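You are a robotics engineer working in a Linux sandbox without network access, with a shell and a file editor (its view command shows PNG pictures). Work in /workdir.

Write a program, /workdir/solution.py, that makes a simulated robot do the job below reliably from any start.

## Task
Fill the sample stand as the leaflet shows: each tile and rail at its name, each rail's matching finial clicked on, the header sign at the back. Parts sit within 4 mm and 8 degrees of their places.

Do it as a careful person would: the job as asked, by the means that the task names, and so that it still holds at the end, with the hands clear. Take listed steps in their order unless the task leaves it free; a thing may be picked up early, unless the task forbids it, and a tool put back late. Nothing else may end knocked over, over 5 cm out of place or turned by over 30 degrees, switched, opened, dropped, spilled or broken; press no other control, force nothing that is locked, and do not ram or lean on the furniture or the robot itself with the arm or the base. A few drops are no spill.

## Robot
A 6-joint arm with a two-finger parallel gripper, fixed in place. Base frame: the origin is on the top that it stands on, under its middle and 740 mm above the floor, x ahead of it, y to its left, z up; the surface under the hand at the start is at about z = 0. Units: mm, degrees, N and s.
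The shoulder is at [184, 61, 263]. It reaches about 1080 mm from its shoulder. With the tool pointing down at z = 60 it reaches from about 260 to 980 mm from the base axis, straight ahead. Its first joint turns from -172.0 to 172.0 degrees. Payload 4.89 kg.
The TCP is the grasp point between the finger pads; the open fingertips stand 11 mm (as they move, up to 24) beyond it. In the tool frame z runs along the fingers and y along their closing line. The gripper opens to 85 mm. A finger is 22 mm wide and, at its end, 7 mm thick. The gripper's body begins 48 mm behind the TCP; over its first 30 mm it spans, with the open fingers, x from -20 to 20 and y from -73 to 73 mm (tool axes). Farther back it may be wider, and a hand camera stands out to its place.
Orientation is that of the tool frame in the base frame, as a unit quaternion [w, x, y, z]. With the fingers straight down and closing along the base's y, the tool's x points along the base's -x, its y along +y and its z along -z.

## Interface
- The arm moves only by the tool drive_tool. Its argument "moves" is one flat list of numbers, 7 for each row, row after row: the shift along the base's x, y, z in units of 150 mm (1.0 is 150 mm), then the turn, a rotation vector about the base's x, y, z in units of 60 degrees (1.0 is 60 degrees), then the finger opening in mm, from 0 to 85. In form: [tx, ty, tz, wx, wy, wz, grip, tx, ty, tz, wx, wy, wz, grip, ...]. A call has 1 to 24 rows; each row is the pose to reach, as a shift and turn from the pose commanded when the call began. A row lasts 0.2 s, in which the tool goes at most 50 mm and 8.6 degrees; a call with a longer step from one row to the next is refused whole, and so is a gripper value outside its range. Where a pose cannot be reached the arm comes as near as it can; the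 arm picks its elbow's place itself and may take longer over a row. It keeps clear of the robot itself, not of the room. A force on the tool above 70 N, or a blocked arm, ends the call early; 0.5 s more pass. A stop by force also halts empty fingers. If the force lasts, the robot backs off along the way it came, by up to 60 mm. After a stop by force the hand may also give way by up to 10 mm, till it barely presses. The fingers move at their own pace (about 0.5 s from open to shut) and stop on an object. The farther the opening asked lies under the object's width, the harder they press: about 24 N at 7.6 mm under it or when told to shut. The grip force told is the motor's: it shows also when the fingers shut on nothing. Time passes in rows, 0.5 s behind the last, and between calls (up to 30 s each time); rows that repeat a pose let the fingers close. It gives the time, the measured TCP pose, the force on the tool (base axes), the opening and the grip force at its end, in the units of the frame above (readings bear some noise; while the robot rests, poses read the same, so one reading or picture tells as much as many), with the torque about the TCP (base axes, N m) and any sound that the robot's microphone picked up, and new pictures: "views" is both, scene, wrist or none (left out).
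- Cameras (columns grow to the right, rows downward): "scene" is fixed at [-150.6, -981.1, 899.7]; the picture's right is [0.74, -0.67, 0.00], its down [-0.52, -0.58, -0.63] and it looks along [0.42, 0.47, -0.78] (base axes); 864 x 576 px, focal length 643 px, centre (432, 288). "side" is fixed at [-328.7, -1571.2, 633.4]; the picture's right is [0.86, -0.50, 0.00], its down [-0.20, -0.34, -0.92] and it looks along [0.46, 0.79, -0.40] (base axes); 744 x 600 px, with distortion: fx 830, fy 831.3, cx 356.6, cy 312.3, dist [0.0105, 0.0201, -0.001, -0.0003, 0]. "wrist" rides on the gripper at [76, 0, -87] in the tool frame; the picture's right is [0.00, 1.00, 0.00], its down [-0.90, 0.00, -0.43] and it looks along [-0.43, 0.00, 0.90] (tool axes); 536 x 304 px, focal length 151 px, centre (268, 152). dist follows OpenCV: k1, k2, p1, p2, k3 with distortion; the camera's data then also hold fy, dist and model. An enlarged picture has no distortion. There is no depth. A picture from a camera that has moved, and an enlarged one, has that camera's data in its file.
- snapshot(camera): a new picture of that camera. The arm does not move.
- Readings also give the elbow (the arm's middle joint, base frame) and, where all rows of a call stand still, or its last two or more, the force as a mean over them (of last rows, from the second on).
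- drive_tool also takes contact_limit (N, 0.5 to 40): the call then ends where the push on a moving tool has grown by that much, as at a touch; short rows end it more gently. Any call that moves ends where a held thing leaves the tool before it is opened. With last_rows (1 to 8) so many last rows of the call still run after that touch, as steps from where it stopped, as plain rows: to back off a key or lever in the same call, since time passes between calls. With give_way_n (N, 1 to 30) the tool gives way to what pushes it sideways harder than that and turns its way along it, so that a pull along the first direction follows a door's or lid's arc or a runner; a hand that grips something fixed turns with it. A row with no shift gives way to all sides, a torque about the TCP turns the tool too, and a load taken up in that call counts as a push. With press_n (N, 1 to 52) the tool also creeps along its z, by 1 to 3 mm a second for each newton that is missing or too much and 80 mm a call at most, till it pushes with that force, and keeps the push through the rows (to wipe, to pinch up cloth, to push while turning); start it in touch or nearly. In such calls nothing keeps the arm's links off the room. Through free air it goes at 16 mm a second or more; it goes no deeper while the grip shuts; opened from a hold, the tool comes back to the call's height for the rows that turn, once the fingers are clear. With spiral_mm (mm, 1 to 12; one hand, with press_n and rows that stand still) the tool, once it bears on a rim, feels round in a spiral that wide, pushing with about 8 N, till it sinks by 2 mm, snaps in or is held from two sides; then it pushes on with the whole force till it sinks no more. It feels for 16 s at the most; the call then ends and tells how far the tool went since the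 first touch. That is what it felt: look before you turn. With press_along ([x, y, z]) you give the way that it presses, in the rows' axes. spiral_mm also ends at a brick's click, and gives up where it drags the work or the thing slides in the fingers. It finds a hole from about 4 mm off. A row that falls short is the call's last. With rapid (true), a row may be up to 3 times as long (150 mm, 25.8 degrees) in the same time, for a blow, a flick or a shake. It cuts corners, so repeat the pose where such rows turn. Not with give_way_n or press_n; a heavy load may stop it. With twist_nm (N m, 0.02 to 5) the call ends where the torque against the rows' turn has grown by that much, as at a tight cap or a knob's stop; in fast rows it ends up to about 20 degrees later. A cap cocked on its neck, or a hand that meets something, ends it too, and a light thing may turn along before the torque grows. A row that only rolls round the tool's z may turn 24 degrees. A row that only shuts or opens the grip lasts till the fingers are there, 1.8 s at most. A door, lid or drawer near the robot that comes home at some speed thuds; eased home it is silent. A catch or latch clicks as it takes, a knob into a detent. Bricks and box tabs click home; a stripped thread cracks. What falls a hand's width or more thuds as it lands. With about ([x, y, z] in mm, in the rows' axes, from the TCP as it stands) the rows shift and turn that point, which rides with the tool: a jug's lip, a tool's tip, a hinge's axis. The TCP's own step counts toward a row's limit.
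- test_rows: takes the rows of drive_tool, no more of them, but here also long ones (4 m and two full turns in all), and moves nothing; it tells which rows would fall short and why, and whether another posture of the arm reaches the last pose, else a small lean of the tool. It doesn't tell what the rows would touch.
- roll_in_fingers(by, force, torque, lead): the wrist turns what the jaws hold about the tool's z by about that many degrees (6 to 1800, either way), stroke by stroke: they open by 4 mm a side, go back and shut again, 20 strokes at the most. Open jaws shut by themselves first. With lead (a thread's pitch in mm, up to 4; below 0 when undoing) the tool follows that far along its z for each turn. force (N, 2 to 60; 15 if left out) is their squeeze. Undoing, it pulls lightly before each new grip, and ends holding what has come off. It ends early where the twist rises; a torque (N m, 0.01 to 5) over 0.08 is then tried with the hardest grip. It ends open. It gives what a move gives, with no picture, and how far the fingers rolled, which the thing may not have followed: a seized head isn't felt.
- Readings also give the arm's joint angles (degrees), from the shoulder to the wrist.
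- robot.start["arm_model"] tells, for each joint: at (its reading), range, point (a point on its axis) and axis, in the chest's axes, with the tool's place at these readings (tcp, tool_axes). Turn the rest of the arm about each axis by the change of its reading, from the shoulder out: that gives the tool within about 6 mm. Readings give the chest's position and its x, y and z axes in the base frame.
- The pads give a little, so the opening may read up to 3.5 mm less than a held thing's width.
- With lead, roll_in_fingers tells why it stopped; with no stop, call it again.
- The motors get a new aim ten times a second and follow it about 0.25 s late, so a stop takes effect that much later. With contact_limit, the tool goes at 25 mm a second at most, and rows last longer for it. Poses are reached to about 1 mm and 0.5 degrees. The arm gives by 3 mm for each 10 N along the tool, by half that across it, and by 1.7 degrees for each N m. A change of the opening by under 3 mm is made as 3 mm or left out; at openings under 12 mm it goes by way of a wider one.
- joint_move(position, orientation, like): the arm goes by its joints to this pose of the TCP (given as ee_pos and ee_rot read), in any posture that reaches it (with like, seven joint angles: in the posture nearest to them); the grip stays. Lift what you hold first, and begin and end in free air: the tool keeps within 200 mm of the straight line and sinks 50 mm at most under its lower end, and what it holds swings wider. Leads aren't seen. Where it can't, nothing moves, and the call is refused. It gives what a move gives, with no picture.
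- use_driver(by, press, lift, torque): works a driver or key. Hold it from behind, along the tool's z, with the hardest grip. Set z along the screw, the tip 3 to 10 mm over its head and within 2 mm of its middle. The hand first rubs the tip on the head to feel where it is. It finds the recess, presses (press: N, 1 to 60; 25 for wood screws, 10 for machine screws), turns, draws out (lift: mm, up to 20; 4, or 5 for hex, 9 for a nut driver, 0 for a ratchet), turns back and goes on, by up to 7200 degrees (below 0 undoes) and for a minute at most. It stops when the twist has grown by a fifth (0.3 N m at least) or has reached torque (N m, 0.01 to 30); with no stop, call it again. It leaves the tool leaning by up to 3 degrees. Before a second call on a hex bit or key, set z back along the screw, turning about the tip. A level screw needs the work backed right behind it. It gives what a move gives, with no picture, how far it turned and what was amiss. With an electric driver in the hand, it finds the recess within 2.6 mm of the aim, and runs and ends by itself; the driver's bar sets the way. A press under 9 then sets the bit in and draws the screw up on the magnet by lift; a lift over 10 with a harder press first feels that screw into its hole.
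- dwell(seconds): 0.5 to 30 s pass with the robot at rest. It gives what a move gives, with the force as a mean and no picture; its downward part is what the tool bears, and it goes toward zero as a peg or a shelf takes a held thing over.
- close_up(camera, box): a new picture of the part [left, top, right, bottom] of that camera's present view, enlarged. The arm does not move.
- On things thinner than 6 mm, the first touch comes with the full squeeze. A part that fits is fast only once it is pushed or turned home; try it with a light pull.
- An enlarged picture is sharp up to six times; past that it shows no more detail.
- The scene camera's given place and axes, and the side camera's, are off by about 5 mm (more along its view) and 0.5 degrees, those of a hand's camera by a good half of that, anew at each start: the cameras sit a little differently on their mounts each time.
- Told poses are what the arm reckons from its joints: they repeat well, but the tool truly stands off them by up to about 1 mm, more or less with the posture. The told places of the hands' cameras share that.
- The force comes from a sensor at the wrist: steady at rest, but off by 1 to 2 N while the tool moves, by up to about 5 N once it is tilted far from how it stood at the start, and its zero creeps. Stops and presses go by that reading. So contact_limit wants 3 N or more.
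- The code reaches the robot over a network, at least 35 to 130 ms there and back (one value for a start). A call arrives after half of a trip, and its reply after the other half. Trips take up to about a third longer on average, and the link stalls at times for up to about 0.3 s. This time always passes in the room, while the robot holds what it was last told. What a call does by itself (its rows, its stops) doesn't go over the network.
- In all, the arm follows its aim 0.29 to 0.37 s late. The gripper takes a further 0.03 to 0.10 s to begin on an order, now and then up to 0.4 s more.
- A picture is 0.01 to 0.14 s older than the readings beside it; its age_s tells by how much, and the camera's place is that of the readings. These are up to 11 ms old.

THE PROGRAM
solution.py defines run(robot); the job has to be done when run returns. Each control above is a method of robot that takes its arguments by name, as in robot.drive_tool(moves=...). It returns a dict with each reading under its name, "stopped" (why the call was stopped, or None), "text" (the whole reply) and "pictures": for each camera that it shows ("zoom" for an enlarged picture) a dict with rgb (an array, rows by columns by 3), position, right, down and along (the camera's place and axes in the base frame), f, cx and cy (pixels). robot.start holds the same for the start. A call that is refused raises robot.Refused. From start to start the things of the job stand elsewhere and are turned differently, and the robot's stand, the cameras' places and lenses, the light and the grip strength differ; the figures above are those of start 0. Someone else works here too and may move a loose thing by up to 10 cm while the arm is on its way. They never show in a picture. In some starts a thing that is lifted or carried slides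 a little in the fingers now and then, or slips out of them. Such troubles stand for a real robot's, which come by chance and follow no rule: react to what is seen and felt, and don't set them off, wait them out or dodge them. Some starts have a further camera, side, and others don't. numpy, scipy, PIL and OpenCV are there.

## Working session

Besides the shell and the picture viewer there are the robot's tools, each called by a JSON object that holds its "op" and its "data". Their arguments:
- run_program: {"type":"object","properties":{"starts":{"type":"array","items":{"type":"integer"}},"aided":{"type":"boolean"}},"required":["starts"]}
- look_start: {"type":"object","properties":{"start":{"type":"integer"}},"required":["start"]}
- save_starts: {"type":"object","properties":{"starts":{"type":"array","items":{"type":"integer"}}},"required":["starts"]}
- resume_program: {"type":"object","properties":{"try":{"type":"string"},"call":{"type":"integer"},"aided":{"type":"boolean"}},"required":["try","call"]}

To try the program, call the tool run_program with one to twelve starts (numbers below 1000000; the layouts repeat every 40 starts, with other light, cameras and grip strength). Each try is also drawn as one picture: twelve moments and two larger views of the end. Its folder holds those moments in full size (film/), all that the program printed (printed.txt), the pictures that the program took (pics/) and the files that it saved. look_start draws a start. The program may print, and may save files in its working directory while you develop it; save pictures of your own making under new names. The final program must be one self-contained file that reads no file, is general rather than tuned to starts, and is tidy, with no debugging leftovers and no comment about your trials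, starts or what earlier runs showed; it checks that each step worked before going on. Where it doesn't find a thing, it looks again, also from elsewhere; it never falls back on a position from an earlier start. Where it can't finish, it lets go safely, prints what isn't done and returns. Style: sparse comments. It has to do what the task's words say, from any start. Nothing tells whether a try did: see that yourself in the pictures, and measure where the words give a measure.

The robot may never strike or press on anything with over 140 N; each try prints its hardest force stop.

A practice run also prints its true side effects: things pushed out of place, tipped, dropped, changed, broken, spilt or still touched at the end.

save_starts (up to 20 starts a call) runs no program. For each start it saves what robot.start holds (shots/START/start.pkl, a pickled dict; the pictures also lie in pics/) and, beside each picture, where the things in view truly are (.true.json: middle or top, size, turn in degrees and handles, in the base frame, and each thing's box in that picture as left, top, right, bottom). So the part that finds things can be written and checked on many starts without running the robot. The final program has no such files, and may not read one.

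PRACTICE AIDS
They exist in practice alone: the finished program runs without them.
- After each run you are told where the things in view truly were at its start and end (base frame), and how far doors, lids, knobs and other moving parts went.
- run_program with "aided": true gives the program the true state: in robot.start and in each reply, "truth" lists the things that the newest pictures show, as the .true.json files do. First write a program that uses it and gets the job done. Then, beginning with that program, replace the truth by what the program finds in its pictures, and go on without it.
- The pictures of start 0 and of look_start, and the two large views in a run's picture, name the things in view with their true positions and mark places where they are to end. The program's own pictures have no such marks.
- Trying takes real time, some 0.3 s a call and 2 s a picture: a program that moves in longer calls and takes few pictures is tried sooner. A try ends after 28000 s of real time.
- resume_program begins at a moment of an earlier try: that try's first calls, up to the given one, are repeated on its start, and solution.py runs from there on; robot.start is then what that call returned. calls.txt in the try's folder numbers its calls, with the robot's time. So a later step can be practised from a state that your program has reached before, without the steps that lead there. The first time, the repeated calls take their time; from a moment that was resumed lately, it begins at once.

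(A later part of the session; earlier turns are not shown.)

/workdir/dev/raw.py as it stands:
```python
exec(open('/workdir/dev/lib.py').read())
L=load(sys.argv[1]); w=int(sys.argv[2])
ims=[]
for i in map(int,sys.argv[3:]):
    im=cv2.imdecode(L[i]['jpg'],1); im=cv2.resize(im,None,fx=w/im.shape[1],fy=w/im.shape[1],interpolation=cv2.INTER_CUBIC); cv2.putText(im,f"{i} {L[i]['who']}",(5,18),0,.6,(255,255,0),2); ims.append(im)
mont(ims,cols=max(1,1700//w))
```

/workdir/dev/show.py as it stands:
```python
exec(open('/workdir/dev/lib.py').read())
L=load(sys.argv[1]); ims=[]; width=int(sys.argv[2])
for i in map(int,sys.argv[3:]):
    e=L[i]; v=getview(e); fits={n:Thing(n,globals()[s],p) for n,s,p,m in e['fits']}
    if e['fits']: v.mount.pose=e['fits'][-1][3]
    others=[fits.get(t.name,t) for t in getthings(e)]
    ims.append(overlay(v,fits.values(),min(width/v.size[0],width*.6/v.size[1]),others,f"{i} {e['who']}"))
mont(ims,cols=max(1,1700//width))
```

```bash
cd /workdir; echo ==74; grep -n -B3 -A6 "not where" runs/013_start74/trace.txt | cut -c1-170; grep -n -B7 -A2 "nowhere" runs/013_start74/trace.txt | cut -c1-220; echo ==53; grep -n -B6 -A1 "nowhere" runs/013_start53/trace.txt | cut -c1-220;  echo ==66; grep -n "header sign" runs/013_start66/trace.txt | head -12| cut -c1-190; echo ==58;  grep -n -m1 -B2 -A22 "plan header sign" runs/013_start58/trace.txt | cut -c1-190
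```

```text
==74
32-[117] named ['header sign [-0. 98.] [ 2.2  -0.04 -0.11]', 'yellow tile [-48. -15.] [2.51 0.59 1.56]', 'black tile [48. 45.] [1.7  0.18 0.05]', 'green tile [-48. -75.] 
33-[126] plan header sign to stand width (5, 19) tcp in part [ 0.   -0.   78.12] [-0.  0. -1.] lean [-1.57 -0.19  0.  ] roll -32 room 25.0
34-[131]  fit fetch header sign v[27] 0.36 d[-0.   -0.17 -0.  ] [ 0.05 -0.    0.24]
35:header sign: it is not where it was
36-[138]  fit review stand v[28] 0.97 d[-0.24  0.01  0.25] [-0.08 -0.   -0.04]
37-[138]  fit sits header sign v[28] 0.04 d[ 0.14 -0.02  0.02] [-0.09 -0.34 -0.  ]
38-[138] sits header sign stand False  TRUE [825.0, -320.0, 49.0] yaw 180.0 tilt 0
39-[142]  fit review tile board v[29] 0.73 d[-0.22  1.42 -0.52] [ 0.07 -0.01  0.08]
40-[142]  fit sits header sign v[29] 0.95 d[ 0.02  0.15 -2.03] [ 0.55  0.18 -0.01]
41-[142] sits header sign tile board True [ 0.02  0.15 -2.03] yaw -0.0 up [ 0.18 -0.55] 1.00 TRUE [825.0, -320.0, 49.0] yaw 180.0 tilt 0
193-     kept 1
194-[497]  fit examine brass finial v[90] 0.63 d[ 1.29 -2.86  3.25] [ 0.  0. -0.]
195-[505]  fit examine brass finial v[90, 91] 0.53 d[ 0.1  -0.14  0.35] [-0.  0.  0.]
196-[505] examine brass finial True 91 [ 166.45 -166.03   27.64] [-0. -0.  1.] TRUE [167.0, -166.0, 25.0] yaw -3.0 tilt 0
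197-[505] plan brass finial to brass rail width (27.0, 41.0) tcp in part [ 6.82  0.   30.31] [-0.5   0.   -0.87] lean [ 0. 30. -0.] roll -60 room 5.1
198-[518]  fit fetch brass finial v[92] 0.56 d[-1.04 -0.09 -0.  ] [-0.  0. -0.]
199-[524] fetched brass finial o 26.9
200:brass finial: there is nowhere to put it down
201:there is nowhere to put it down
202-[531]   stop: stopped in row 10: the force on the tool changed by as much  [ 172.5 -166.1   39.3] F [-0.4  0.9 -1.5] o 26.9
203-Not in place: brass finial
==53
245-[702]  fit examine brass finial v[116] 0.90 d[-0.63 -0.4   3.87] [-0.  0.  0.]
246-[710]  fit examine brass finial v[116, 117] 0.85 d[ 0.05  0.03 -0.38] [0. 0. 0.]
247-[710] examine brass finial True 117 [ 175.62 -186.35   19.21] [-0. -0.  1.] TRUE [175.0, -186.0, 16.0] yaw 171.0 tilt 0
248-[710] plan brass finial to brass rail width (27.0, 41.0) tcp in part [ 5.91 -3.41 30.31] [-0.43  0.25 -0.87] lean [15.01 25.98 -0.  ] roll -37 room 5.0
249-[727]  fit fetch brass finial v[118] 0.87 d[ 0.09 -0.08  0.01] [0. 0. 0.]
250-[733] fetched brass finial o 26.4
251:brass finial: there is nowhere to put it down
252:there is nowhere to put it down
253-[780]   stop: stopped in row 9: the force on the tool changed by as much a [ 181.9 -190.2   30.6] F [-2.9 -0.7 -1.4] o 26.4
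==66
14:[82]  fit <genexpr> header sign v[17] 0.95 d[-0.11  0.59 -0.08] [-0.12  0.13  0.  ]
25:[88] named ['header sign [ -0. 101.] [ 2.29 -0.34 -0.29]', 'yellow tile [-48. -15.] [2.35 0.54 2.  ]', 'black tile [48. 45.] [ 1.74  0.07 -0.02]', 'green tile [-48. -75.] [ 2.34 -0.75  0.
26:[98] plan header sign to stand width (5, 19) tcp in part [ 0.   -0.   78.12] [-0.  0. -1.] lean [ 0.13 -0.12  0.  ] roll -38 room 25.0
27:[104]  fit fetch header sign v[20] 0.85 d[-0.37 -0.28  0.  ] [ 0.09 -0.    0.15]
28:[110] fetched header sign o 4.8
31:[115]  fit sight header sign v[21, 22] 0.85 d[0.77 0.43 0.12] [ 0.41 -0.02  0.11]
32:[115] sight header sign True over seat [ 0.85  0.11 38.06] yaw 0.0 up [-0.21 -0.35] 1.00 lean [-0.01 -0.01  0.  ] roll -53
36:[140]  fit sits header sign v[23] 0.53 d[-0.15 -0.02  0.8 ] [-0.11  0.64 -0.5 ]
37:[140] sits header sign stand True [-0.15 -0.02  0.8 ] yaw -0.5 up [0.64 0.11] 1.00 TRUE [581.0, -378.0, 120.0] yaw -176.0 tilt 5
227:[606]  fit sits header sign v[92, 93] 0.32 d[-0.07 -0.03  2.74] [ 0.37 -1.29 -0.06]
228:[606] sits header sign stand False  TRUE [581.0, -381.0, 120.0] yaw -176.0 tilt 7
230:[610]  fit sits header sign v[94] 0.22 d[ 0.25 -0.04  0.76] [ 0.04 -1.48  0.09]
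==58
24-[86]  fit <genexpr> rail v[17] 0.83 d[ 0.08  0.16 -0.01] [-0.11 -0.07  0.  ]
25-[86] named ['header sign [ -0. 101.] [ 2.26 -0.34 -0.28]', 'yellow tile [-48. -15.] [2.29 0.55 2.02]', 'black tile [48. 45.] [ 1.72  0.1  -0.03]', 'green tile [-48. -75.] [ 2.33 -0.72  0.
26:[95] plan header sign to stand width (5, 19) tcp in part [ 0.   -0.   78.12] [-0.  0. -1.] lean [ 0.16 -0.04  0.  ] roll -32 room 25.0
27-[101]  fit fetch header sign v[19] 0.82 d[-0.69 -0.47  0.07] [0.2  0.05 0.11]
28-[107] fetched header sign o 4.8
29-[113]  fit sight stand v[20] 0.93 d[-0.31 -0.06 -0.11] [ 0.03 -0.01 -0.02]
30-[113]  fit sight stand v[21] 0.65 d[-0.  0. -0.] [ 0.  0. -0.] mount [4.39 2.23 1.08] [-0.18 -0.27  0.09]
31-[113]  fit sight header sign v[20, 21] 0.60 d[0.37 0.29 0.31] [ 0.39 -0.51 -0.3 ]
32-[113]  fit sight header sign v[20, 21] 0.72 d[-13.29   0.85  -0.24] [0.7  0.41 0.07]
33-[113] sight header sign True over seat [-12.86   1.52  37.7 ] yaw 0.2 up [ 0.27 -0.94] 1.00 lean [-0.06  0.05  0.  ] roll -43
34-[116]  fit sight stand v[22] 0.92 d[ 0.42  0.14 -0.01] [-0.01  0.01 -0.01]
35-[116]  fit sight stand v[23] 0.65 d[-0. -0. -0.] [ 0. -0.  0.] mount [4.34 2.07 0.98] [-0.18 -0.26  0.09]
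36-[116]  fit sight header sign v[22, 23] 0.69 d[0.19 0.07 0.12] [ 0.02 -0.14 -0.11]
37-[116]  fit sight header sign v[22, 23] 0.70 d[0.19 0.05 0.17] [ 0.03 -0.15 -0.12]
38-[116] sight header sign True over seat [-0.26  0.89 38.32] yaw 0.1 up [ 0.12 -0.26] 1.00 lean [ 0.6   0.42 -0.  ] roll -44
39-[120]   stop: stopped in row 9: the force on the tool changed by as much a [ 566.2 -277.2  166.9] F [-0.4 -0.6 -1. ] o 4.8
40-[121]   stop: stopped in row 4: the force on the tool changed by as much a [ 566.7 -277.8  165.4] F [-0.9 -1.  -1.4] o 4.8
41-[138] FEEL [ 565.6 -279.   159.7] [ 0.42 -0.58  6.68] the tool went since the first touch: [-1.8, -0.8, -2.4]
42-[142]  fit sits header sign v[24] 0.81 d[ 0.07 -0.12 -0.21] [ 0.2  -0.2   0.15]
43-[142] sits header sign stand True [ 0.07 -0.12 -0.21] yaw 0.2 up [-0.2 -0.2] 1.00 TRUE [562.0, -277.0, 120.0] yaw -178.0 tilt 6
44-[142] plan yellow tile to stand width (8, 22) tcp in part [ 0.   -0.   75.18] [-0.  0. -1.] lean [ 0.18  0.07 -0.  ] roll -23 room 25.0
45-[147]  fit fetch yellow tile v[25] 0.93 d[ 0.24 -0.49 -0.03] [ 0.17  0.02 -0.14]
46-[153] fetched yellow tile o 8.1
47-[159]  fit sight stand v[26] 0.85 d[-0.1  -0.03 -0.31] [ 0.04 -0.01 -0.01]
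48-[159]  fit sight stand v[27] 0.61 d[ 0.  0. -0.] [-0. -0.  0.] mount [4.28 2.17 0.81] [-0.21 -0.29  0.11]
```

```bash
cd /workdir; sed -n 27,38p runs/013_start66/trace.txt | cut -c1-190; python3 dev/show.py 13:58 850 20 21 22 24; cp /tmp/o.png /tmp/o1.png;  python3 dev/show.py 13:66 850 18 21 22 23
```

```text
[104]  fit fetch header sign v[20] 0.85 d[-0.37 -0.28  0.  ] [ 0.09 -0.    0.15]
[110] fetched header sign o 4.8
[115]  fit sight stand v[21] 0.86 d[ 0.13 -0.09 -0.14] [0.   0.01 0.02]
[115]  fit sight stand v[22] 0.97 d[0. 0. 0.] [-0.  0. -0.] mount [2.99 6.67 4.38] [-0.22 -0.46 -0.05]
[115]  fit sight header sign v[21, 22] 0.85 d[0.77 0.43 0.12] [ 0.41 -0.02  0.11]
[115] sight header sign True over seat [ 0.85  0.11 38.06] yaw 0.0 up [-0.21 -0.35] 1.00 lean [-0.01 -0.01  0.  ] roll -53
[118]   stop: stopped in row 9: the force on the tool changed by as much a [ 575.6 -378.7  166.3] F [-0.6  0.2 -0.7] o 4.8
[120]   stop: stopped in row 4: the force on the tool changed by as much a [ 575.7 -378.9  164.4] F [-0.4 -0.3 -1.1] o 4.8
[137] FEEL [ 578.2 -377.9  159.2] [-0.68  0.05  7.19] the tool went since the first touch: [2.0, 0.9, -3.2]
[140]  fit sits header sign v[23] 0.53 d[-0.15 -0.02  0.8 ] [-0.11  0.64 -0.5 ]
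[140] sits header sign stand True [-0.15 -0.02  0.8 ] yaw -0.5 up [0.64 0.11] 1.00 TRUE [581.0, -378.0, 120.0] yaw -176.0 tilt 5
[140] plan yellow tile to stand width (8, 22) tcp in part [ 0.   -0.   75.18] [-0.  0. -1.] lean [ 0.09  0.11 -0.  ] roll -29 room 25.0
```

View /tmp/o1.png

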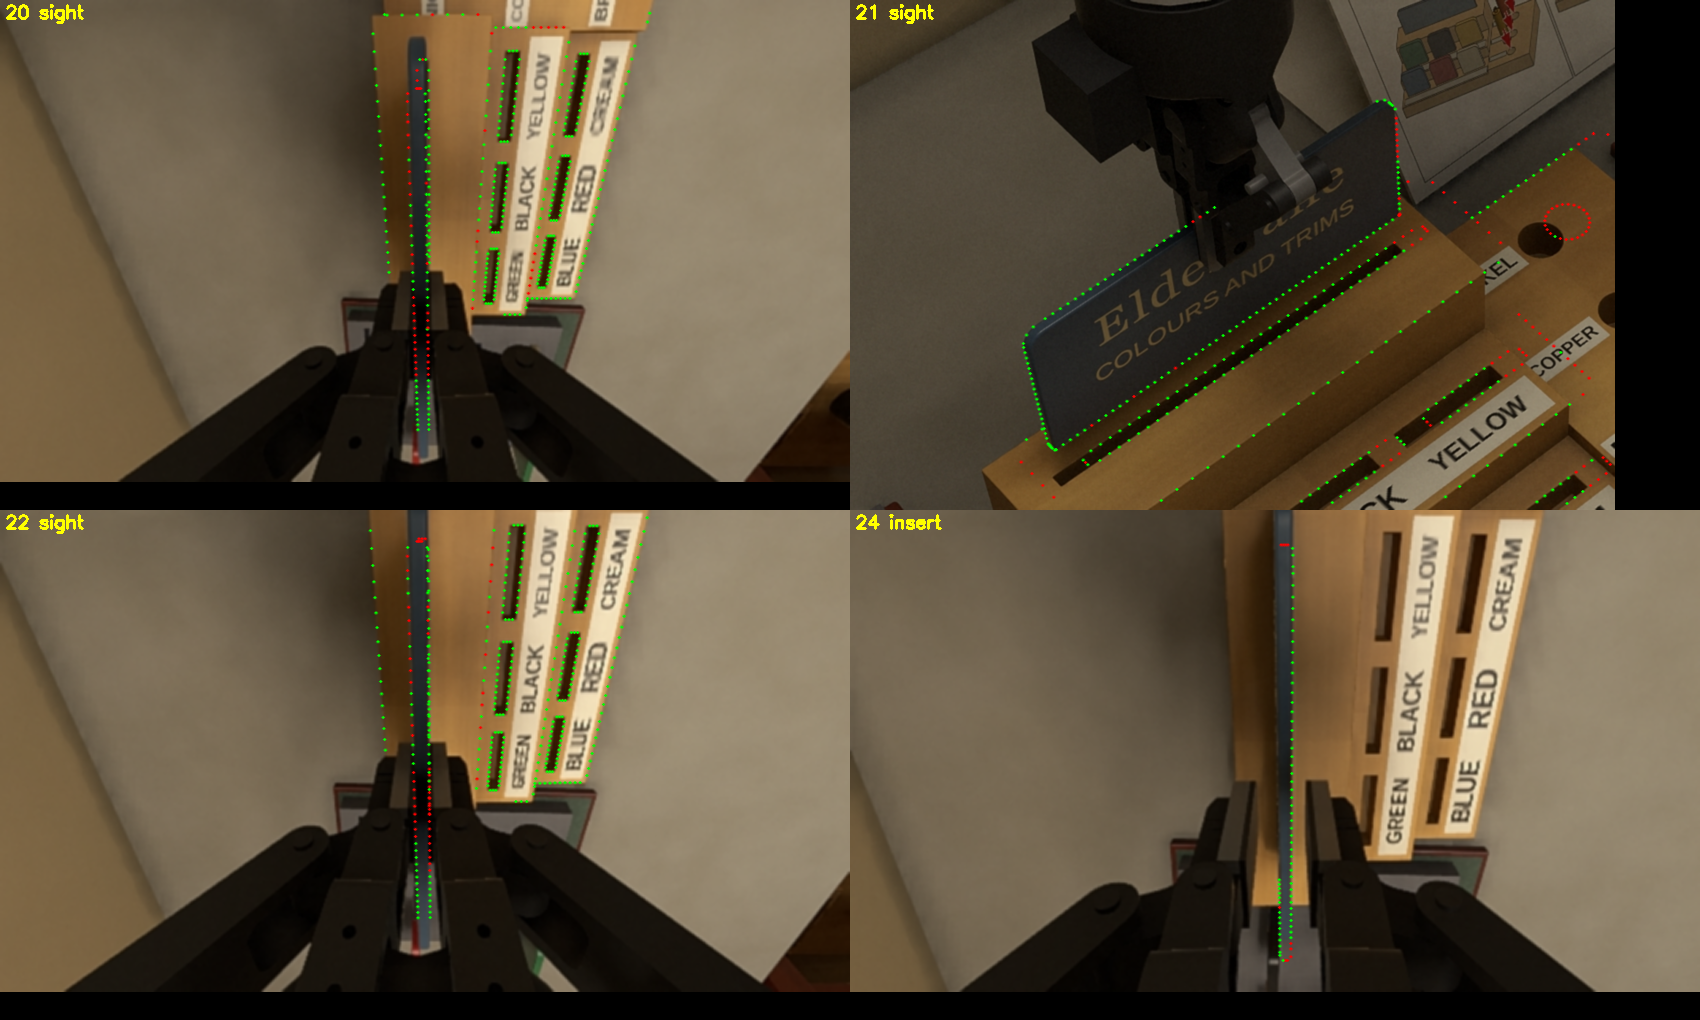

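View /tmp/o.png

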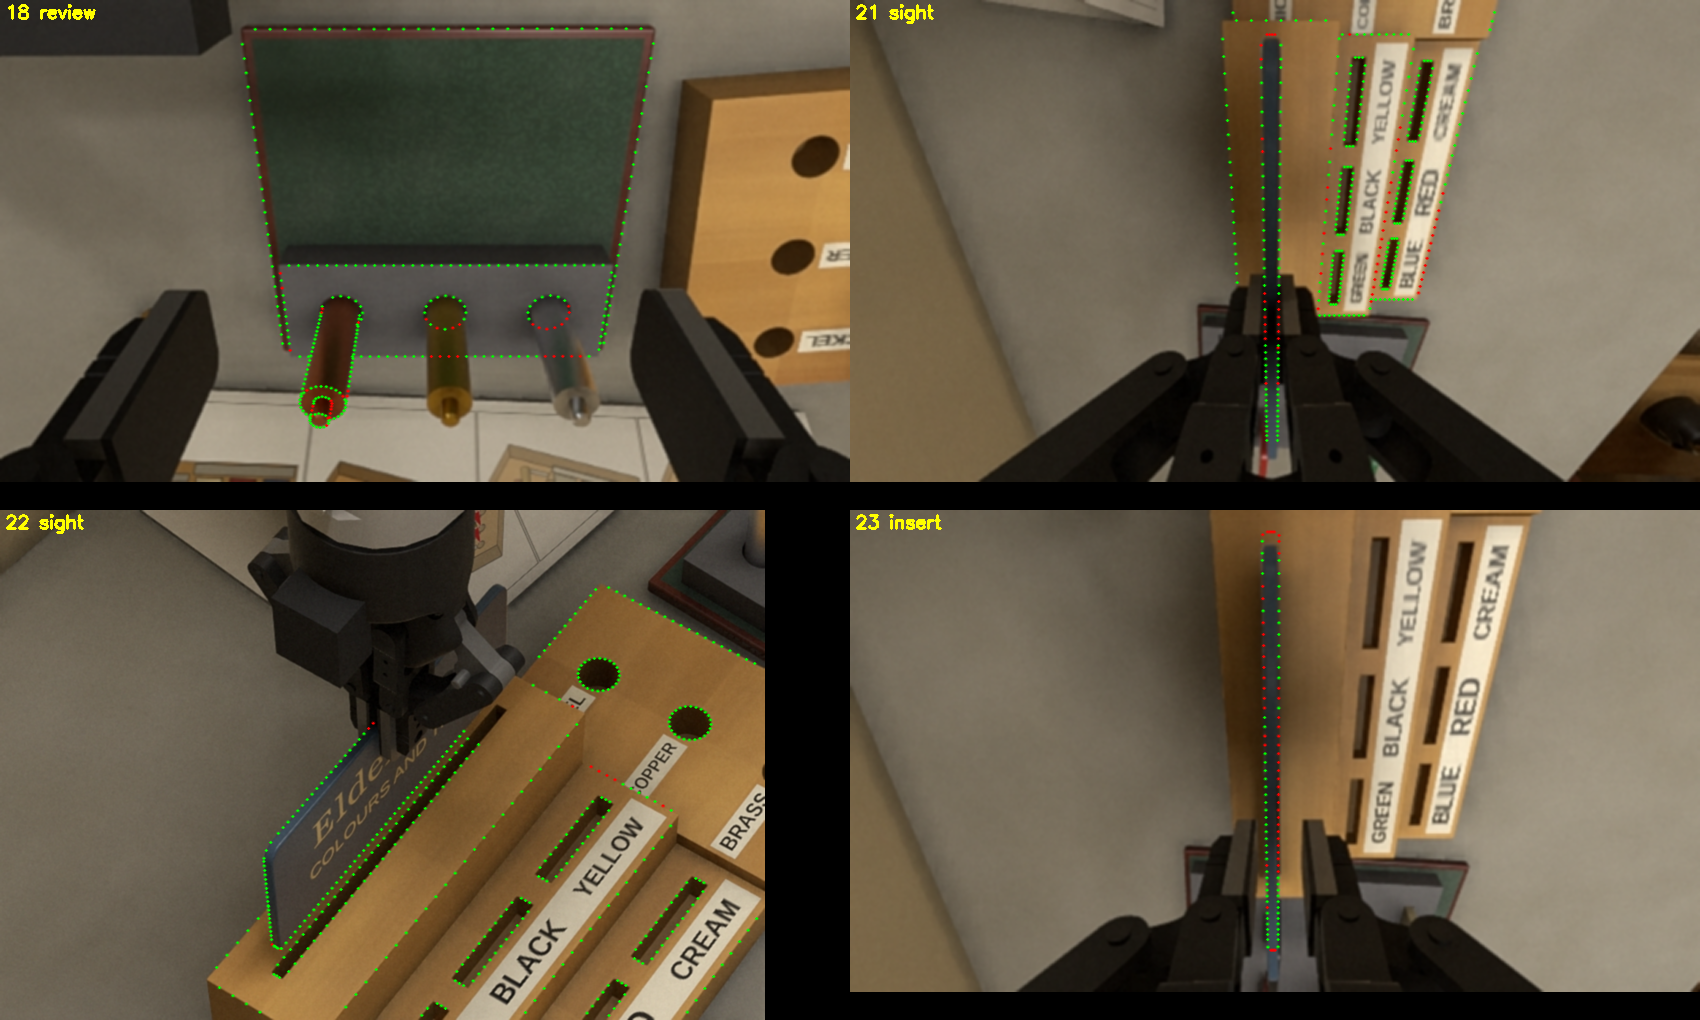

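```bash
cd /workdir; echo ==66; sed -n 230,275p runs/013_start66/trace.txt | grep -v "sits .*\(tile\|rail\|finial\)" | cut -c1-190; echo ==58; grep -n "aim_scene" runs/013_start*/trace.txt | cut -c1-200 | sed 's/d\[.*mount/mount/'; grep -n -A45 "sits header sign stand False" runs/013_start58/trace.txt | head -60 | cut -c1-190
```

```text
==66
[610]  fit sits header sign v[94] 0.22 d[ 0.25 -0.04  0.76] [ 0.04 -1.48  0.09]
[610] sits header sign stand False  TRUE [581.0, -381.0, 120.0] yaw -176.0 tilt 7
[614]  fit review tile board v[95] 0.68 d[-0.19  0.91 -0.29] [ 0.08 -0.    0.03]
[614]  fit sits header sign v[95] 0.03 d[-0.01 -0.02  0.05] [-0.    0.04  0.01]
[640] scan header sign 98 [ 574.91 -377.9     0.  ] 150 TRUE [581.0, -381.0, 120.0] yaw -176.0 tilt 7 
     0.64 [ 489.59 -232.03   89.47] [-0.07  0.96  0.25] 
     0.57 [ 569.77 -236.28  107.41] [-0.07  0.93  0.37] 
     0.57 [ 567.89 -233.98   77.2 ] [ 0.08 -0.98  0.18] 
     0.56 [ 487.15 -231.24   79.43] [ 0.07 -1.    0.06] 
     0.51 [ 495.75 -228.5    86.51] [-0.05  0.88  0.48] 
     kept 0
[678] scan header sign 101 [ 574.91 -377.9     0.  ] 260 TRUE [581.0, -381.0, 120.0] yaw -176.0 tilt 7 
     0.84 [ 816.19 -257.36   25.88] [ 0.   -1.   -0.01] 
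     0.84 [ 816.16 -257.35   25.82] [ 0.   -1.   -0.01] 
     0.84 [ 816.16 -257.37   26.11] [ 0.   -1.   -0.01] 
     0.82 [ 815.45 -257.37   26.5 ] [ 0.  1. -0.] 
     0.82 [ 818.09 -257.39   26.67] [-0.   -1.    0.01] 
     kept 1
[696]  fit examine header sign v[102] 0.53 d[ 0.3  -0.29  0.23] [-0.89 -0.02 -0.02]
[701]  fit examine header sign v[102, 103] 0.51 d[0.28 0.52 0.27] [-4.59 -0.06  0.24]
[701] examine header sign False 103 [ 816.74 -257.74   29.7 ] [-0.   -1.    0.08] TRUE [581.0, -381.0, 120.0] yaw -176.0 tilt 7
[720] scan header sign 106 [548.62 -48.95   0.  ] 240 TRUE [581.0, -381.0, 120.0] yaw -176.0 tilt 7 
     0.93 [ 809.84 -254.39   42.68] [ 0.01 -1.    0.07] 
     0.88 [ 803.66 -255.42   39.48] [-0.01 -0.99  0.12] 
     0.83 [ 798.19 -253.39   45.73] [ 0.02  1.   -0.05] 
     0.82 [ 798.4  -253.5    45.34] [ 0.02  1.   -0.05] 
     0.79 [ 761.41 -309.42   31.84] [ 1.   -0.    0.02] 
     kept 2
[738]  fit examine header sign v[107] 0.34 d[ 1.02  4.71 -2.41] [ 0.1   1.1  -5.55]
[738] examine header sign False 107 [ 809.84 -254.39   42.68] [ 0.01 -1.    0.07] TRUE [581.0, -381.0, 120.0] yaw -176.0 tilt 7
[742]  fit examine header sign v[108] 0.53 d[ 3.22 -0.43  1.29] [ 0.27 -0.49  1.77]
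[747]  fit examine header sign v[108, 109] 0.46 d[ 1.93 -2.01 -0.75] [-3.24  0.73 -1.52]
[747] examine header sign False 109 [ 761.91 -303.88   31.52] [ 1.   -0.    0.08] TRUE [581.0, -381.0, 120.0] yaw -176.0 tilt 7
[774] scan header sign 112 [ 276.88 -236.18    0.  ] 240 TRUE [581.0, -381.0, 120.0] yaw -176.0 tilt 7 
     1.08 [ 232.44 -376.5    21.01] [-0.    0.96  0.28] 
     1.08 [ 232.52 -376.51   21.05] [-0.    0.96  0.27] 
     1.04 [ 235.06 -376.65   20.51] [0.01 0.96 0.27] 
     1.03 [  43.04 -161.57   43.38] [0.01 0.97 0.23] 
     1.00 [ 226.58 -376.53   20.88] [ 0.01 -0.96 -0.27] 
     kept 3
[789]  fit examine header sign v[113] 0.83 d[-4.31  6.25 -1.04] [ 2.49 -0.07  0.01]
[794]  fit examine header sign v[113, 114] 0.50 d[3.26 0.81 0.66] [ 4.49  0.42 -0.5 ]
[794] examine header sign False 114 [ 233.27 -377.63   23.23] [ 0.01 -0.99 -0.17] TRUE [581.0, -381.0, 120.0] yaw -176.0 tilt 7
[799]  fit examine header sign v[115] 0.00 d[ 0.  0. -0.] [-0. -0.  0.]
[799] examine header sign False 115 [  43.04 -161.57   43.38] [0.01 0.97 0.23] TRUE [581.0, -381.0, 120.0] yaw -176.0 tilt 7
==58
runs/013_start40/trace.txt:2:[18]  fit aim_scene stand v[5] 0.99 mount [ 3.21  1.11 -2.59] [ 0.24 -0.16  0.23]
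runs/013_start40/trace.txt:15:[115]  fit aim_scene stand v[39] 0.99 mount [ 7.47  1.2  -2.06] [ 0.27 -0.62 -0.12]
runs/013_start53/trace.txt:2:[19]  fit aim_scene stand v[5] 0.99 mount [-8.7   8.65  3.49] [ 0.2   0.4  -0.52]
runs/013_start53/trace.txt:12:[90]  fit aim_scene stand v[21] 0.68 mount [ 2.3  -0.04  1.39] [-0.47 -0.16  0.03]
runs/013_start54/trace.txt:2:[20]  fit aim_scene stand v[5] 0.98 mount [11.34  3.02  4.09] [ 0.17 -0.06 -0.48]
runs/013_start54/trace.txt:11:[71]  fit aim_scene stand v[15] 0.99 mount [9.26 2.31 3.7 ] [ 0.12 -0.13 -0.59]
runs/013_start58/trace.txt:2:[19]  fit aim_scene stand v[5] 0.97 mount [ 7.   -2.22  8.05] [ 0.19  0.25 -0.33]
runs/013_start58/trace.txt:11:[70]  fit aim_scene stand v[15] 0.66 mount [4.28 2.26 1.28] [-0.19 -0.28  0.13]
runs/013_start66/trace.txt:2:[20]  fit aim_scene stand v[5] 0.99 mount [6.29 1.35 9.18] [-0.16 -0.23  0.2 ]
runs/013_start66/trace.txt:11:[72]  fit aim_scene stand v[16] 0.99 mount [2.86 6.38 4.17] [-0.22 -0.46 -0.01]
runs/013_start74/trace.txt:2:[19]  fit aim_scene stand v[5] 0.98 mount [-3.07 -4.02  2.7 ] [-0.3   0.15 -0.13]
runs/013_start74/trace.txt:11:[69]  fit aim_scene stand v[15] 0.97 mount [ 4.88  1.41 -1.3 ] [-0.26 -0.09 -0.41]
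runs/013_start76/trace.txt:2:[20]  fit aim_scene stand v[5] 0.99 mount [  1.43   2.42 -14.64] [-0.08 -0.16  0.45]
runs/013_start76/trace.txt:11:[69]  fit aim_scene stand v[15] 0.98 mount [ -1.92   1.44 -15.09] [-0.16 -0.09  0.5 ]
runs/013_start79/trace.txt:2:[18]  fit aim_scene stand v[5] 0.99 mount [-1.77 -2.8  -1.59] [-0.04  0.09 -0.11]
runs/013_start79/trace.txt:15:[112]  fit aim_scene stand v[39] 0.99 mount [-3.71 -0.83 -5.35] [-0.09  0.15 -0.16]
215:[521] sits header sign stand False  TRUE [562.0, -280.0, 120.0] yaw -178.0 tilt 7
216-[526]  fit review stand v[84] 0.81 d[ 0.06 -0.15  0.16] [-0.06 -0.06 -0.  ]
217-[526]  fit sits header sign v[84] 0.15 d[-0.12  0.19 -3.28] [ 1.13  0.58 -0.02]
218:[526] sits header sign stand False  TRUE [562.0, -280.0, 120.0] yaw -178.0 tilt 7
219-[530]  fit review tile board v[85] 0.76 d[-0.22  1.21 -0.51] [0.07 0.02 0.07]
220-[530]  fit sits header sign v[85] 0.03 d[-0.16 -0.03  0.2 ] [-0.08  0.44 -0.01]
221-[530] sits header sign tile board False  TRUE [562.0, -280.0, 120.0] yaw -178.0 tilt 7
222-[552] scan header sign 88 [ 579.32 -276.59    0.  ] 150 TRUE [562.0, -280.0, 120.0] yaw -178.0 tilt 7 
223-     0.57 [ 510.58 -120.01   81.79] [0.03 0.91 0.41] 
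224-     0.56 [ 475.15 -126.8    90.45] [-0.07  0.71  0.7 ] 
225-     0.55 [ 487.97 -124.83   88.19] [-0.09  0.76  0.65] 
226-     0.51 [ 542.74 -130.31   98.64] [0.02 0.95 0.31] 
227-     0.50 [ 500.21 -125.75   86.98] [ 0.01 -0.95 -0.32] 
228-     kept 0
229-[588] scan header sign 91 [ 579.32 -276.59    0.  ] 260 TRUE [562.0, -280.0, 120.0] yaw -178.0 tilt 7 
230-     0.88 [ 811.24 -171.67   26.33] [0.02 1.   0.  ] 
231-     0.87 [ 812.53 -171.67   26.22] [-0.02 -1.   -0.01] 
232-     0.87 [ 812.52 -171.7    26.85] [-0.02 -1.    0.  ] 
233-     0.86 [ 811.28 -171.69   26.7 ] [ 0.02  1.   -0.  ] 
234-     0.86 [ 811.29 -171.68   26.58] [0.02 1.   0.  ] 
235-     kept 1
236-[604]  fit examine header sign v[92] 0.62 d[0.89 0.78 0.92] [-2.06  0.13  3.36]
237-[609]  fit examine header sign v[92, 93] 0.42 d[-1.42 -0.04 -0.01] [ 0.59 -0.04 -2.96]
238-[609] examine header sign False 93 [ 811.76 -170.79   27.97] [-0.02 -1.   -0.03] TRUE [562.0, -280.0, 120.0] yaw -178.0 tilt 7
239-[630] scan header sign 96 [569.7   53.27   0.  ] 240 TRUE [562.0, -280.0, 120.0] yaw -178.0 tilt 7 
240-     0.98 [ 808.7  -169.75   37.61] [-0.   -1.    0.08] 
241-     0.97 [ 808.72 -169.63   37.64] [-0.   -1.    0.06] 
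242-     0.96 [ 808.69 -169.75   37.58] [-0.   -1.    0.07] 
243-     0.96 [ 808.85 -169.93   36.69] [ 0.    1.   -0.06] 
244-     0.96 [ 808.56 -169.69   37.45] [-0.    1.   -0.06] 
245-     kept 1
246-[646]  fit examine header sign v[97] 0.43 d[-0.07 -4.43  3.27] [-1.85 -4.18  0.69]
247-[651]  fit examine header sign v[97, 98] 0.32 d[ 1.85 -2.33 -0.83] [-2.3   0.95 -1.81]
248-[651] examine header sign False 98 [ 808.7  -169.75   37.61] [-0.   -1.    0.08] TRUE [562.0, -280.0, 120.0] yaw -178.0 tilt 7
249-[678] scan header sign 101 [ 288.84 -119.99    0.  ] 240 TRUE [562.0, -280.0, 120.0] yaw -178.0 tilt 7 
250-     1.00 [ 228.09 -276.31   29.35] [-0.02 -0.96 -0.29] 
251-     0.95 [ 228.17 -276.07   30.16] [-0.03 -0.96 -0.29] 
252-     0.92 [ 234.15 -267.9    43.61] [0.1  0.89 0.45] 
253-     0.84 [ 268.12 -274.76   31.33] [0.   0.95 0.3 ] 
254-     0.84 [  72.78 -182.32   56.71] [ 0.03 -1.    0.05] 
255-     kept 3
256-[692]  fit examine header sign v[102] 0.64 d[ 1.5  -1.96  6.46] [-0.77  2.29  3.72]
257-[697]  fit examine header sign v[102, 103] 0.74 d[-0.49 -6.78 -0.8 ] [ 0.41  0.1  -0.26]
258-[697] examine header sign False 103 [ 230.31 -279.28   19.38] [ 0.02 -0.96 -0.29] TRUE [562.0, -280.0, 120.0] yaw -178.0 tilt 7
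259-[701]  fit examine header sign v[104] 0.54 d[ 0.28 -3.25 -3.24] [-5.25  3.82 -2.65]
260-[707]  fit examine header sign v[104, 105] 0.58 d[-3.32  0.3   0.12] [ 0.19  0.3  -0.76]
261-[707] examine header sign True 105 [ 234.16 -270.94   42.53] [0.03 0.84 0.53] TRUE [562.0, -280.0, 120.0] yaw -178.0 tilt 7
262-[707] plan header sign to tile board width (75, 85) tcp in part [-21.74  16.86  37.5 ] [ 0.5  -0.87 -0.  ] lean [29.49 35.16 -0.  ] roll -66 room -0.3
263-[740]  fit fetch header sign v[106] 0.19 d[-1.27 -1.08  1.97] [0.1  1.43 0.85]
--
267:[748] sits header sign stand False  TRUE [562.0, -280.0, 120.0] yaw -178.0 tilt 7
268-[752]  fit review tile board v[108] 0.77 d[ 0.2   0.12 -0.04] [ 0.07  0.06 -0.03]
269-[752]  fit sits header sign v[108] 0.01 d[-0.1   0.01 -0.38] [ 0.18  0.31 -0.01]
270-[752] sits header sign tile board False  TRUE [562.0, -280.0, 120.0] yaw -178.0 tilt 7
271-[776] scan header sign 111 [ 234.49 -268.68    0.  ] 150 TRUE [562.0, -280.0, 120.0] yaw -178.0 tilt 7 
272-     0.89 [ 231.06 -280.4    26.14] [-0.02  0.99  0.1 ] 
273-     0.88 [ 240.38 -280.23   26.38] [-0.02  1.    0.09] 
274-     0.88 [ 120.73 -104.71   92.06] [-0.8  -0.56 -0.22] 
275-     0.87 [ 230.93 -280.42   26.45] [ 0.02 -1.   -0.09] 
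276-     0.85 [ 240.72 -273.53   49.97] [ 0.02 -0.79  0.61] 
```

```bash
cd /workdir; echo ==74; sed -n 3,31p runs/013_start74/trace.txt | cut -c1-150; echo ==79; grep -n -B4 -A32 "slipped" runs/013_start79/trace.txt | cut -c1-200; echo == 53;  grep -n -B4 -A8 "slipped" runs/013_start53/trace.txt | cut -c1-200; echo == 76;  grep -n -B4 -A8 "slipped" runs/013_start76/trace.txt | cut -c1-200
```

```text
==74
[26] located tile board True [ 822.97 -229.51    0.  ] yaw 179.8 up [0. 0.] 1.00
[26] located rail board True [ 215.49 -219.81    0.  ] yaw 176.8 up [0. 0.] 1.00
[26] located leaflet True [ 205.91 -363.31    0.  ] yaw -175.4 up [ 0. -0.] 1.00
[42]  fit calibrate stand v[11] 0.99 d[-0.54 -3.76 -2.19] [ 0.18 -0.07  0.44]
[47]  fit calibrate stand v[12] 0.88 d[-4.61 -1.39 -0.21] [ 0.02  0.3  -0.01]
[56]  fit calibrate stand v[13] 0.90 d[ 5.75 -3.37 -0.04] [-0.26 -0.46 -0.  ]
[69]  fit calibrate stand v[14] 0.97 d[-4.38 -1.41  0.22] [0.04 0.24 0.  ]
[69]  fit calibrate stand v[11, 12, 13, 14] 0.94 d[ 1.59  3.09 -0.13] [ 0.09 -0.02 -0.05] mount [ 1.49 -0.99 -3.08] [0.15 0.01 0.07]
[69]  fit aim_scene stand v[15] 0.97 d[-0.  0.  0.] [-0. -0. -0.] mount [ 4.88  1.41 -1.3 ] [-0.26 -0.09 -0.41]
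[69] calibrated True [ 521.12 -212.03   -0.13] yaw -179.4 up [0.02 0.09] 1.00 white [0.02 0.12 0.17]
[79]  fit review tile board v[16] 0.74 d[-2.09 -3.81 -0.34] [-0.01  0.    0.41]
[79]  fit <genexpr> header sign v[16] 0.96 d[-0.35 -2.15 -0.63] [ 1.74  0.25 -0.03]
[79]  fit <genexpr> tile v[16] 0.14 d[0.33 0.25 0.01] [-0.15  0.08  0.01]
[83] located tile board True [ 825.19 -219.76    0.  ] yaw -179.9 up [ 0. -0.] 1.00
[95]  fit review tile board v[20] 0.89 d[ 0.21 -0.09 -0.19] [ 0.01 -0.    0.05]
[95]  fit <genexpr> header sign v[20] 0.13 d[ 0.12 -0.46  0.01] [ 0.22 -0.02  0.03]
[104] located tile board True [ 824.91 -219.06    0.  ] yaw -179.9 up [ 0. -0.] 1.00
[111]  fit review tile board v[24] 0.93 d[-0.38  0.26  0.  ] [ 0.02 -0.05 -0.  ]
[111]  fit <genexpr> header sign v[24] 0.54 d[0.19 0.43 0.09] [-0.4   0.    0.06]
[111]  fit <genexpr> tile v[24] 0.62 d[-0.28 -0.02 -0.03] [ 0.24 -0.08  0.04]
[111]  fit <genexpr> tile v[24] 0.93 d[0.04 0.43 0.08] [-0.15  0.29  0.  ]
[111]  fit <genexpr> tile v[24] 0.64 d[-0.17  0.42  0.06] [-0.29 -0.07  0.01]
[111]  fit <genexpr> tile v[24] 0.89 d[ 0.62 -0.03  0.11] [-0.29  0.14  0.06]
[111]  fit <genexpr> tile v[24] 0.91 d[0.44 0.3  0.09] [-0.1   0.08  0.07]
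[111]  fit <genexpr> tile v[24] 0.89 d[-0.21  0.1  -0.06] [-0.   -0.03  0.09]
[117]  fit review rail board v[25] 0.93 d[-3.09 -6.45 -0.65] [-0.01 -0.    0.47]
[117]  fit <genexpr> rail v[25] 0.67 d[-0.38 -0.1   0.01] [-0.15  0.17  0.  ]
[117]  fit <genexpr> rail v[25] 0.78 d[ 0.34 -0.04 -0.02] [-0.07 -0.23 -0.  ]
[117]  fit <genexpr> rail v[25] 0.67 d[ 0.23 -0.13 -0.03] [-0.09 -0.15  0.  ]
==79
128-[340] plan brass rail to stand width (20, 34) tcp in part [-0.   -0.   80.02] [ 0.  0. -1.] lean [ 0.07  0.16 -0.  ] roll -2 room 25.0
129-[345]  fit fetch brass rail v[81] 0.90 d[ 0.22 -0.44  0.08] [0.18 0.05 0.  ]
130-[351] fetched brass rail o 19.5
131-[353]   stop: stopped in row 9: the held thing left the tool; the commande [ 262.9 -619.3  135.3] F [-0.5 -0.2 -0.4] o 0.0
132:brass rail: it slipped out of the fingers
133-[360]  fit review stand v[82] 0.86 d[-0.32 -0.61  1.2 ] [ 0.04 -0.06 -0.04]
134-[360]  fit sits brass rail v[82] 0.11 d[ 0.44  0.39 -2.16] [ 1.17 -1.58 -0.  ]
135-[360] sits brass rail stand False  TRUE [264.0, -695.0, 19.0] yaw 40.0 tilt 90
136-[364]  fit review rail board v[83] 0.86 d[-0.19  0.92 -0.51] [ 0.01 -0.02 -0.05]
137-[364]  fit sits brass rail v[83] 0.20 d[0.66 0.06 0.65] [ 0.13 -1.91  0.  ]
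138-[364] sits brass rail rail board False  TRUE [264.0, -695.0, 19.0] yaw 40.0 tilt 90
139-[385] scan brass rail 86 [ 263.19 -619.46    0.  ] 150 TRUE [264.0, -695.0, 19.0] yaw 40.0 tilt 90 
140-     0.91 [ 266.09 -698.69   19.35] [-0.62  0.79 -0.  ] 
141-     0.90 [ 265.89 -698.56   19.57] [ 0.62 -0.78  0.01] 
142-     0.90 [ 266.09 -698.75   19.29] [-0.62  0.79 -0.01] 
143-     0.89 [ 266.15 -698.83   19.49] [-0.62  0.79 -0.01] 
144-     0.89 [ 265.97 -698.61   19.32] [ 0.62 -0.78  0.01] 
145-     kept 1
146-[395]  fit examine brass rail v[87] 0.84 d[ 0.79 -2.31  0.11] [-1.82  0.41  0.  ]
147-[401]  fit examine brass rail v[87, 88] 0.60 d[-0.8   0.44  0.01] [-0.12 -0.06  0.  ]
148-[401] examine brass rail True 88 [ 266.16 -698.58   18.95] [-0.64  0.77  0.02] TRUE [264.0, -695.0, 19.0] yaw 40.0 tilt 90
149-[401] plan brass rail to stand width (20, 27) tcp in part [-14.87   0.    54.97] [ 0.71 -0.   -0.71] lean [-33.79 -27.91   0.  ] roll -35 room 1.5
150-[414]  fit fetch brass rail v[89] 0.79 d[-0.05 -0.59  0.84] [-0.39  0.08  0.01]
151-[417]   stop: stopped in row 10: the force on the tool changed by as much  [ 251.8 -680.8   43.1] F [-1.1  0.7 -0.6] o 27.3
152-brass rail: the fingers did not get hold of it
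153-[426]  fit review stand v[90] 0.84 d[ 0.21 -0.24  0.06] [ 0.03 -0.02  0.02]
154-[426]  fit sits brass rail v[90] 0.17 d[-0.28  0.41 -0.75] [ 1.16  0.85 -0.  ]
155-[426] sits brass rail stand False  TRUE [264.0, -695.0, 19.0] yaw 40.0 tilt 90
156-[430]  fit review rail board v[91] 0.84 d[ 0.18 -0.06 -0.24] [ 0.02 -0.01 -0.01]
157-[430]  fit sits brass rail v[91] 0.19 d[-0.4   0.45  0.08] [ 1.57  1.45 -0.  ]
158-[430] sits brass rail rail board False  TRUE [264.0, -695.0, 19.0] yaw 40.0 tilt 90
159-[452] scan brass rail 94 [ 265.87 -697.73    0.  ] 150 TRUE [264.0, -695.0, 19.0] yaw 40.0 tilt 90 
160-     0.99 [ 266.03 -698.86   18.83] [-0.63  0.78  0.01] 
161-     0.99 [ 266.06 -698.76   18.78] [-0.63  0.77  0.02] 
162-     0.94 [ 265.91 -698.78   19.32] [ 0.63 -0.78 -0.02] 
163-     0.93 [ 265.99 -698.82   18.98] [ 0.63 -0.77 -0.01] 
164-     0.92 [ 265.92 -698.7    19.34] [ 0.63 -0.78 -0.02] 
== 53
57-[194] sits yellow tile stand True [0.06 0.03 1.07] yaw 0.1 up [-0.38  0.11] 1.00 TRUE [515.0, -317.0, 70.0] yaw -178.0 tilt 0
58-[194] plan black tile to stand width (8, 22) tcp in part [ 0.   -0.   75.18] [-0.  0. -1.] lean [ 0.26  0.   -0.  ] roll -36 room 21.5
59-[199]  fit fetch black tile v[43] 0.88 d[-0.63  0.36  0.14] [ 0.39 -0.04  0.18]
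60-[205]   stop: stopped in row 3: the held thing left the tool; the commande [ 777.9 -365.1  122.4] F [-0.2  0.8 -0.8] o 0.0
61:black tile: it slipped out of the fingers
62-[212]  fit review stand v[44] 0.97 d[ 0.1  -0.3   0.64] [0.02 0.05 0.04]
63-[212]  fit sits black tile v[44] 0.37 d[ 0.03  0.31 -2.99] [ 1.8   0.21 -0.  ]
64-[212] sits black tile stand False  TRUE [770.0, -365.0, 53.0] yaw 180.0 tilt 18
65-[215]  fit review tile board v[45] 0.61 d[ 0.01  0.9  -0.2 ] [0.08 0.01 0.09]
66-[215]  fit sits black tile v[45] 0.18 d[ 0.03 -0.17  2.71] [-1.13  0.46  0.01]
67-[215] sits black tile tile board False  TRUE [770.0, -365.0, 53.0] yaw 180.0 tilt 18
68-[236] scan black tile 48 [ 777.82 -365.02    0.  ] 150 TRUE [770.0, -365.0, 53.0] yaw 180.0 tilt 18 
69-     0.75 [ 761.95 -394.71   29.99] [ 1.   -0.02 -0.02] 
== 76
45-[135] sits yellow tile stand True [0.06 0.03 0.38] yaw -0.0 up [0.19 0.19] 1.00 TRUE [455.0, -304.0, 70.0] yaw 180.0 tilt 0
46-[135] plan black tile to stand width (8, 22) tcp in part [ 0.   -0.   75.18] [-0.  0. -1.] lean [ 0.29  0.17 -0.  ] roll -39 room 24.6
47-[140]  fit fetch black tile v[27] 0.88 d[-0.37  0.88  0.05] [ 0.46 -0.03  0.1 ]
48-[146]   stop: stopped in row 3: the held thing left the tool; the commande [ 727.4 -364.8  121.7] F [-0.2  0.1 -0.4] o 0.0
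49:black tile: it slipped out of the fingers
50-[152]  fit review stand v[28] 0.98 d[ 0.4  -0.52  0.32] [-0.06  0.03 -0.01]
51-[152]  fit sits black tile v[28] 0.30 d[ 0.03  0.3  -3.14] [1.83 0.26 0.  ]
52-[152] sits black tile stand False  TRUE [726.0, -365.0, 47.0] yaw 180.0 tilt 0
53-[156]  fit review tile board v[29] 0.68 d[-0.28  1.19 -0.23] [0.07 0.02 0.11]
54-[156]  fit sits black tile v[29] 0.62 d[ 0.23 -0.08  0.03] [0.05 0.91 0.01]
55-[156] sits black tile tile board True [ 0.23 -0.08  0.03] yaw 0.0 up [ 0.91 -0.05] 1.00 TRUE [726.0, -365.0, 47.0] yaw 180.0 tilt 0
56-[156] plan black tile to stand width (8, 22) tcp in part [ 0.   -0.   75.18] [-0.  0. -1.] lean [-0.09 -0.93  0.  ] roll -39 room 21.1
57-[161]  fit fetch black tile v[30] 0.90 d[-0.64 -0.98  0.13] [-0.9  -0.04  0.01]
```

```bash
cd /workdir; tail -n 22 runs/013_start74/calls.txt | cut -c1-170; echo; grep -c test_rows runs/013_start53/calls.txt; tail -n 12 runs/013_start53/calls.txt | cut -c1-170; echo; tail -n 4 runs/013_start79/calls.txt | cut -c1-200; grep -n drive runs/013_start79/calls.txt | tail -n 4 | cut -c1-200; python3 dev/raw.py 13:76 560 19 
```

```text
408 527.0 s test_rows
409 527.1 s test_rows
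410 527.1 s test_rows
411 527.2 s test_rows
412 527.3 s test_rows
413 527.4 s test_rows
414 527.4 s test_rows
415 527.5 s test_rows
416 527.5 s test_rows
417 527.6 s test_rows
418 527.7 s test_rows
419 527.8 s test_rows
420 527.8 s test_rows
421 527.9 s test_rows
422 528.0 s test_rows
423 528.0 s test_rows
424 528.1 s test_rows
425 528.1 s test_rows
426 530.6 s drive_tool
427 532.0 s drive_tool
428 533.1 s drive_tool
429 534.9 s drive_tool

259
567 771.4 s test_rows
568 772.1 s test_rows
569 772.8 s test_rows
570 773.7 s test_rows
571 774.5 s test_rows
572 775.4 s test_rows
573 776.3 s test_rows
574 777.0 s test_rows
575 780.1 s drive_tool
576 781.4 s drive_tool
577 782.4 s drive_tool
578 784.1 s drive_tool

783 546.6 s test_rows
784 546.7 s test_rows
785 546.8 s test_rows
786 547.7 s drive_tool
350:350 495.0 s drive_tool
351:351 496.1 s drive_tool
352:352 497.5 s drive_tool
786:786 547.7 s drive_tool
```

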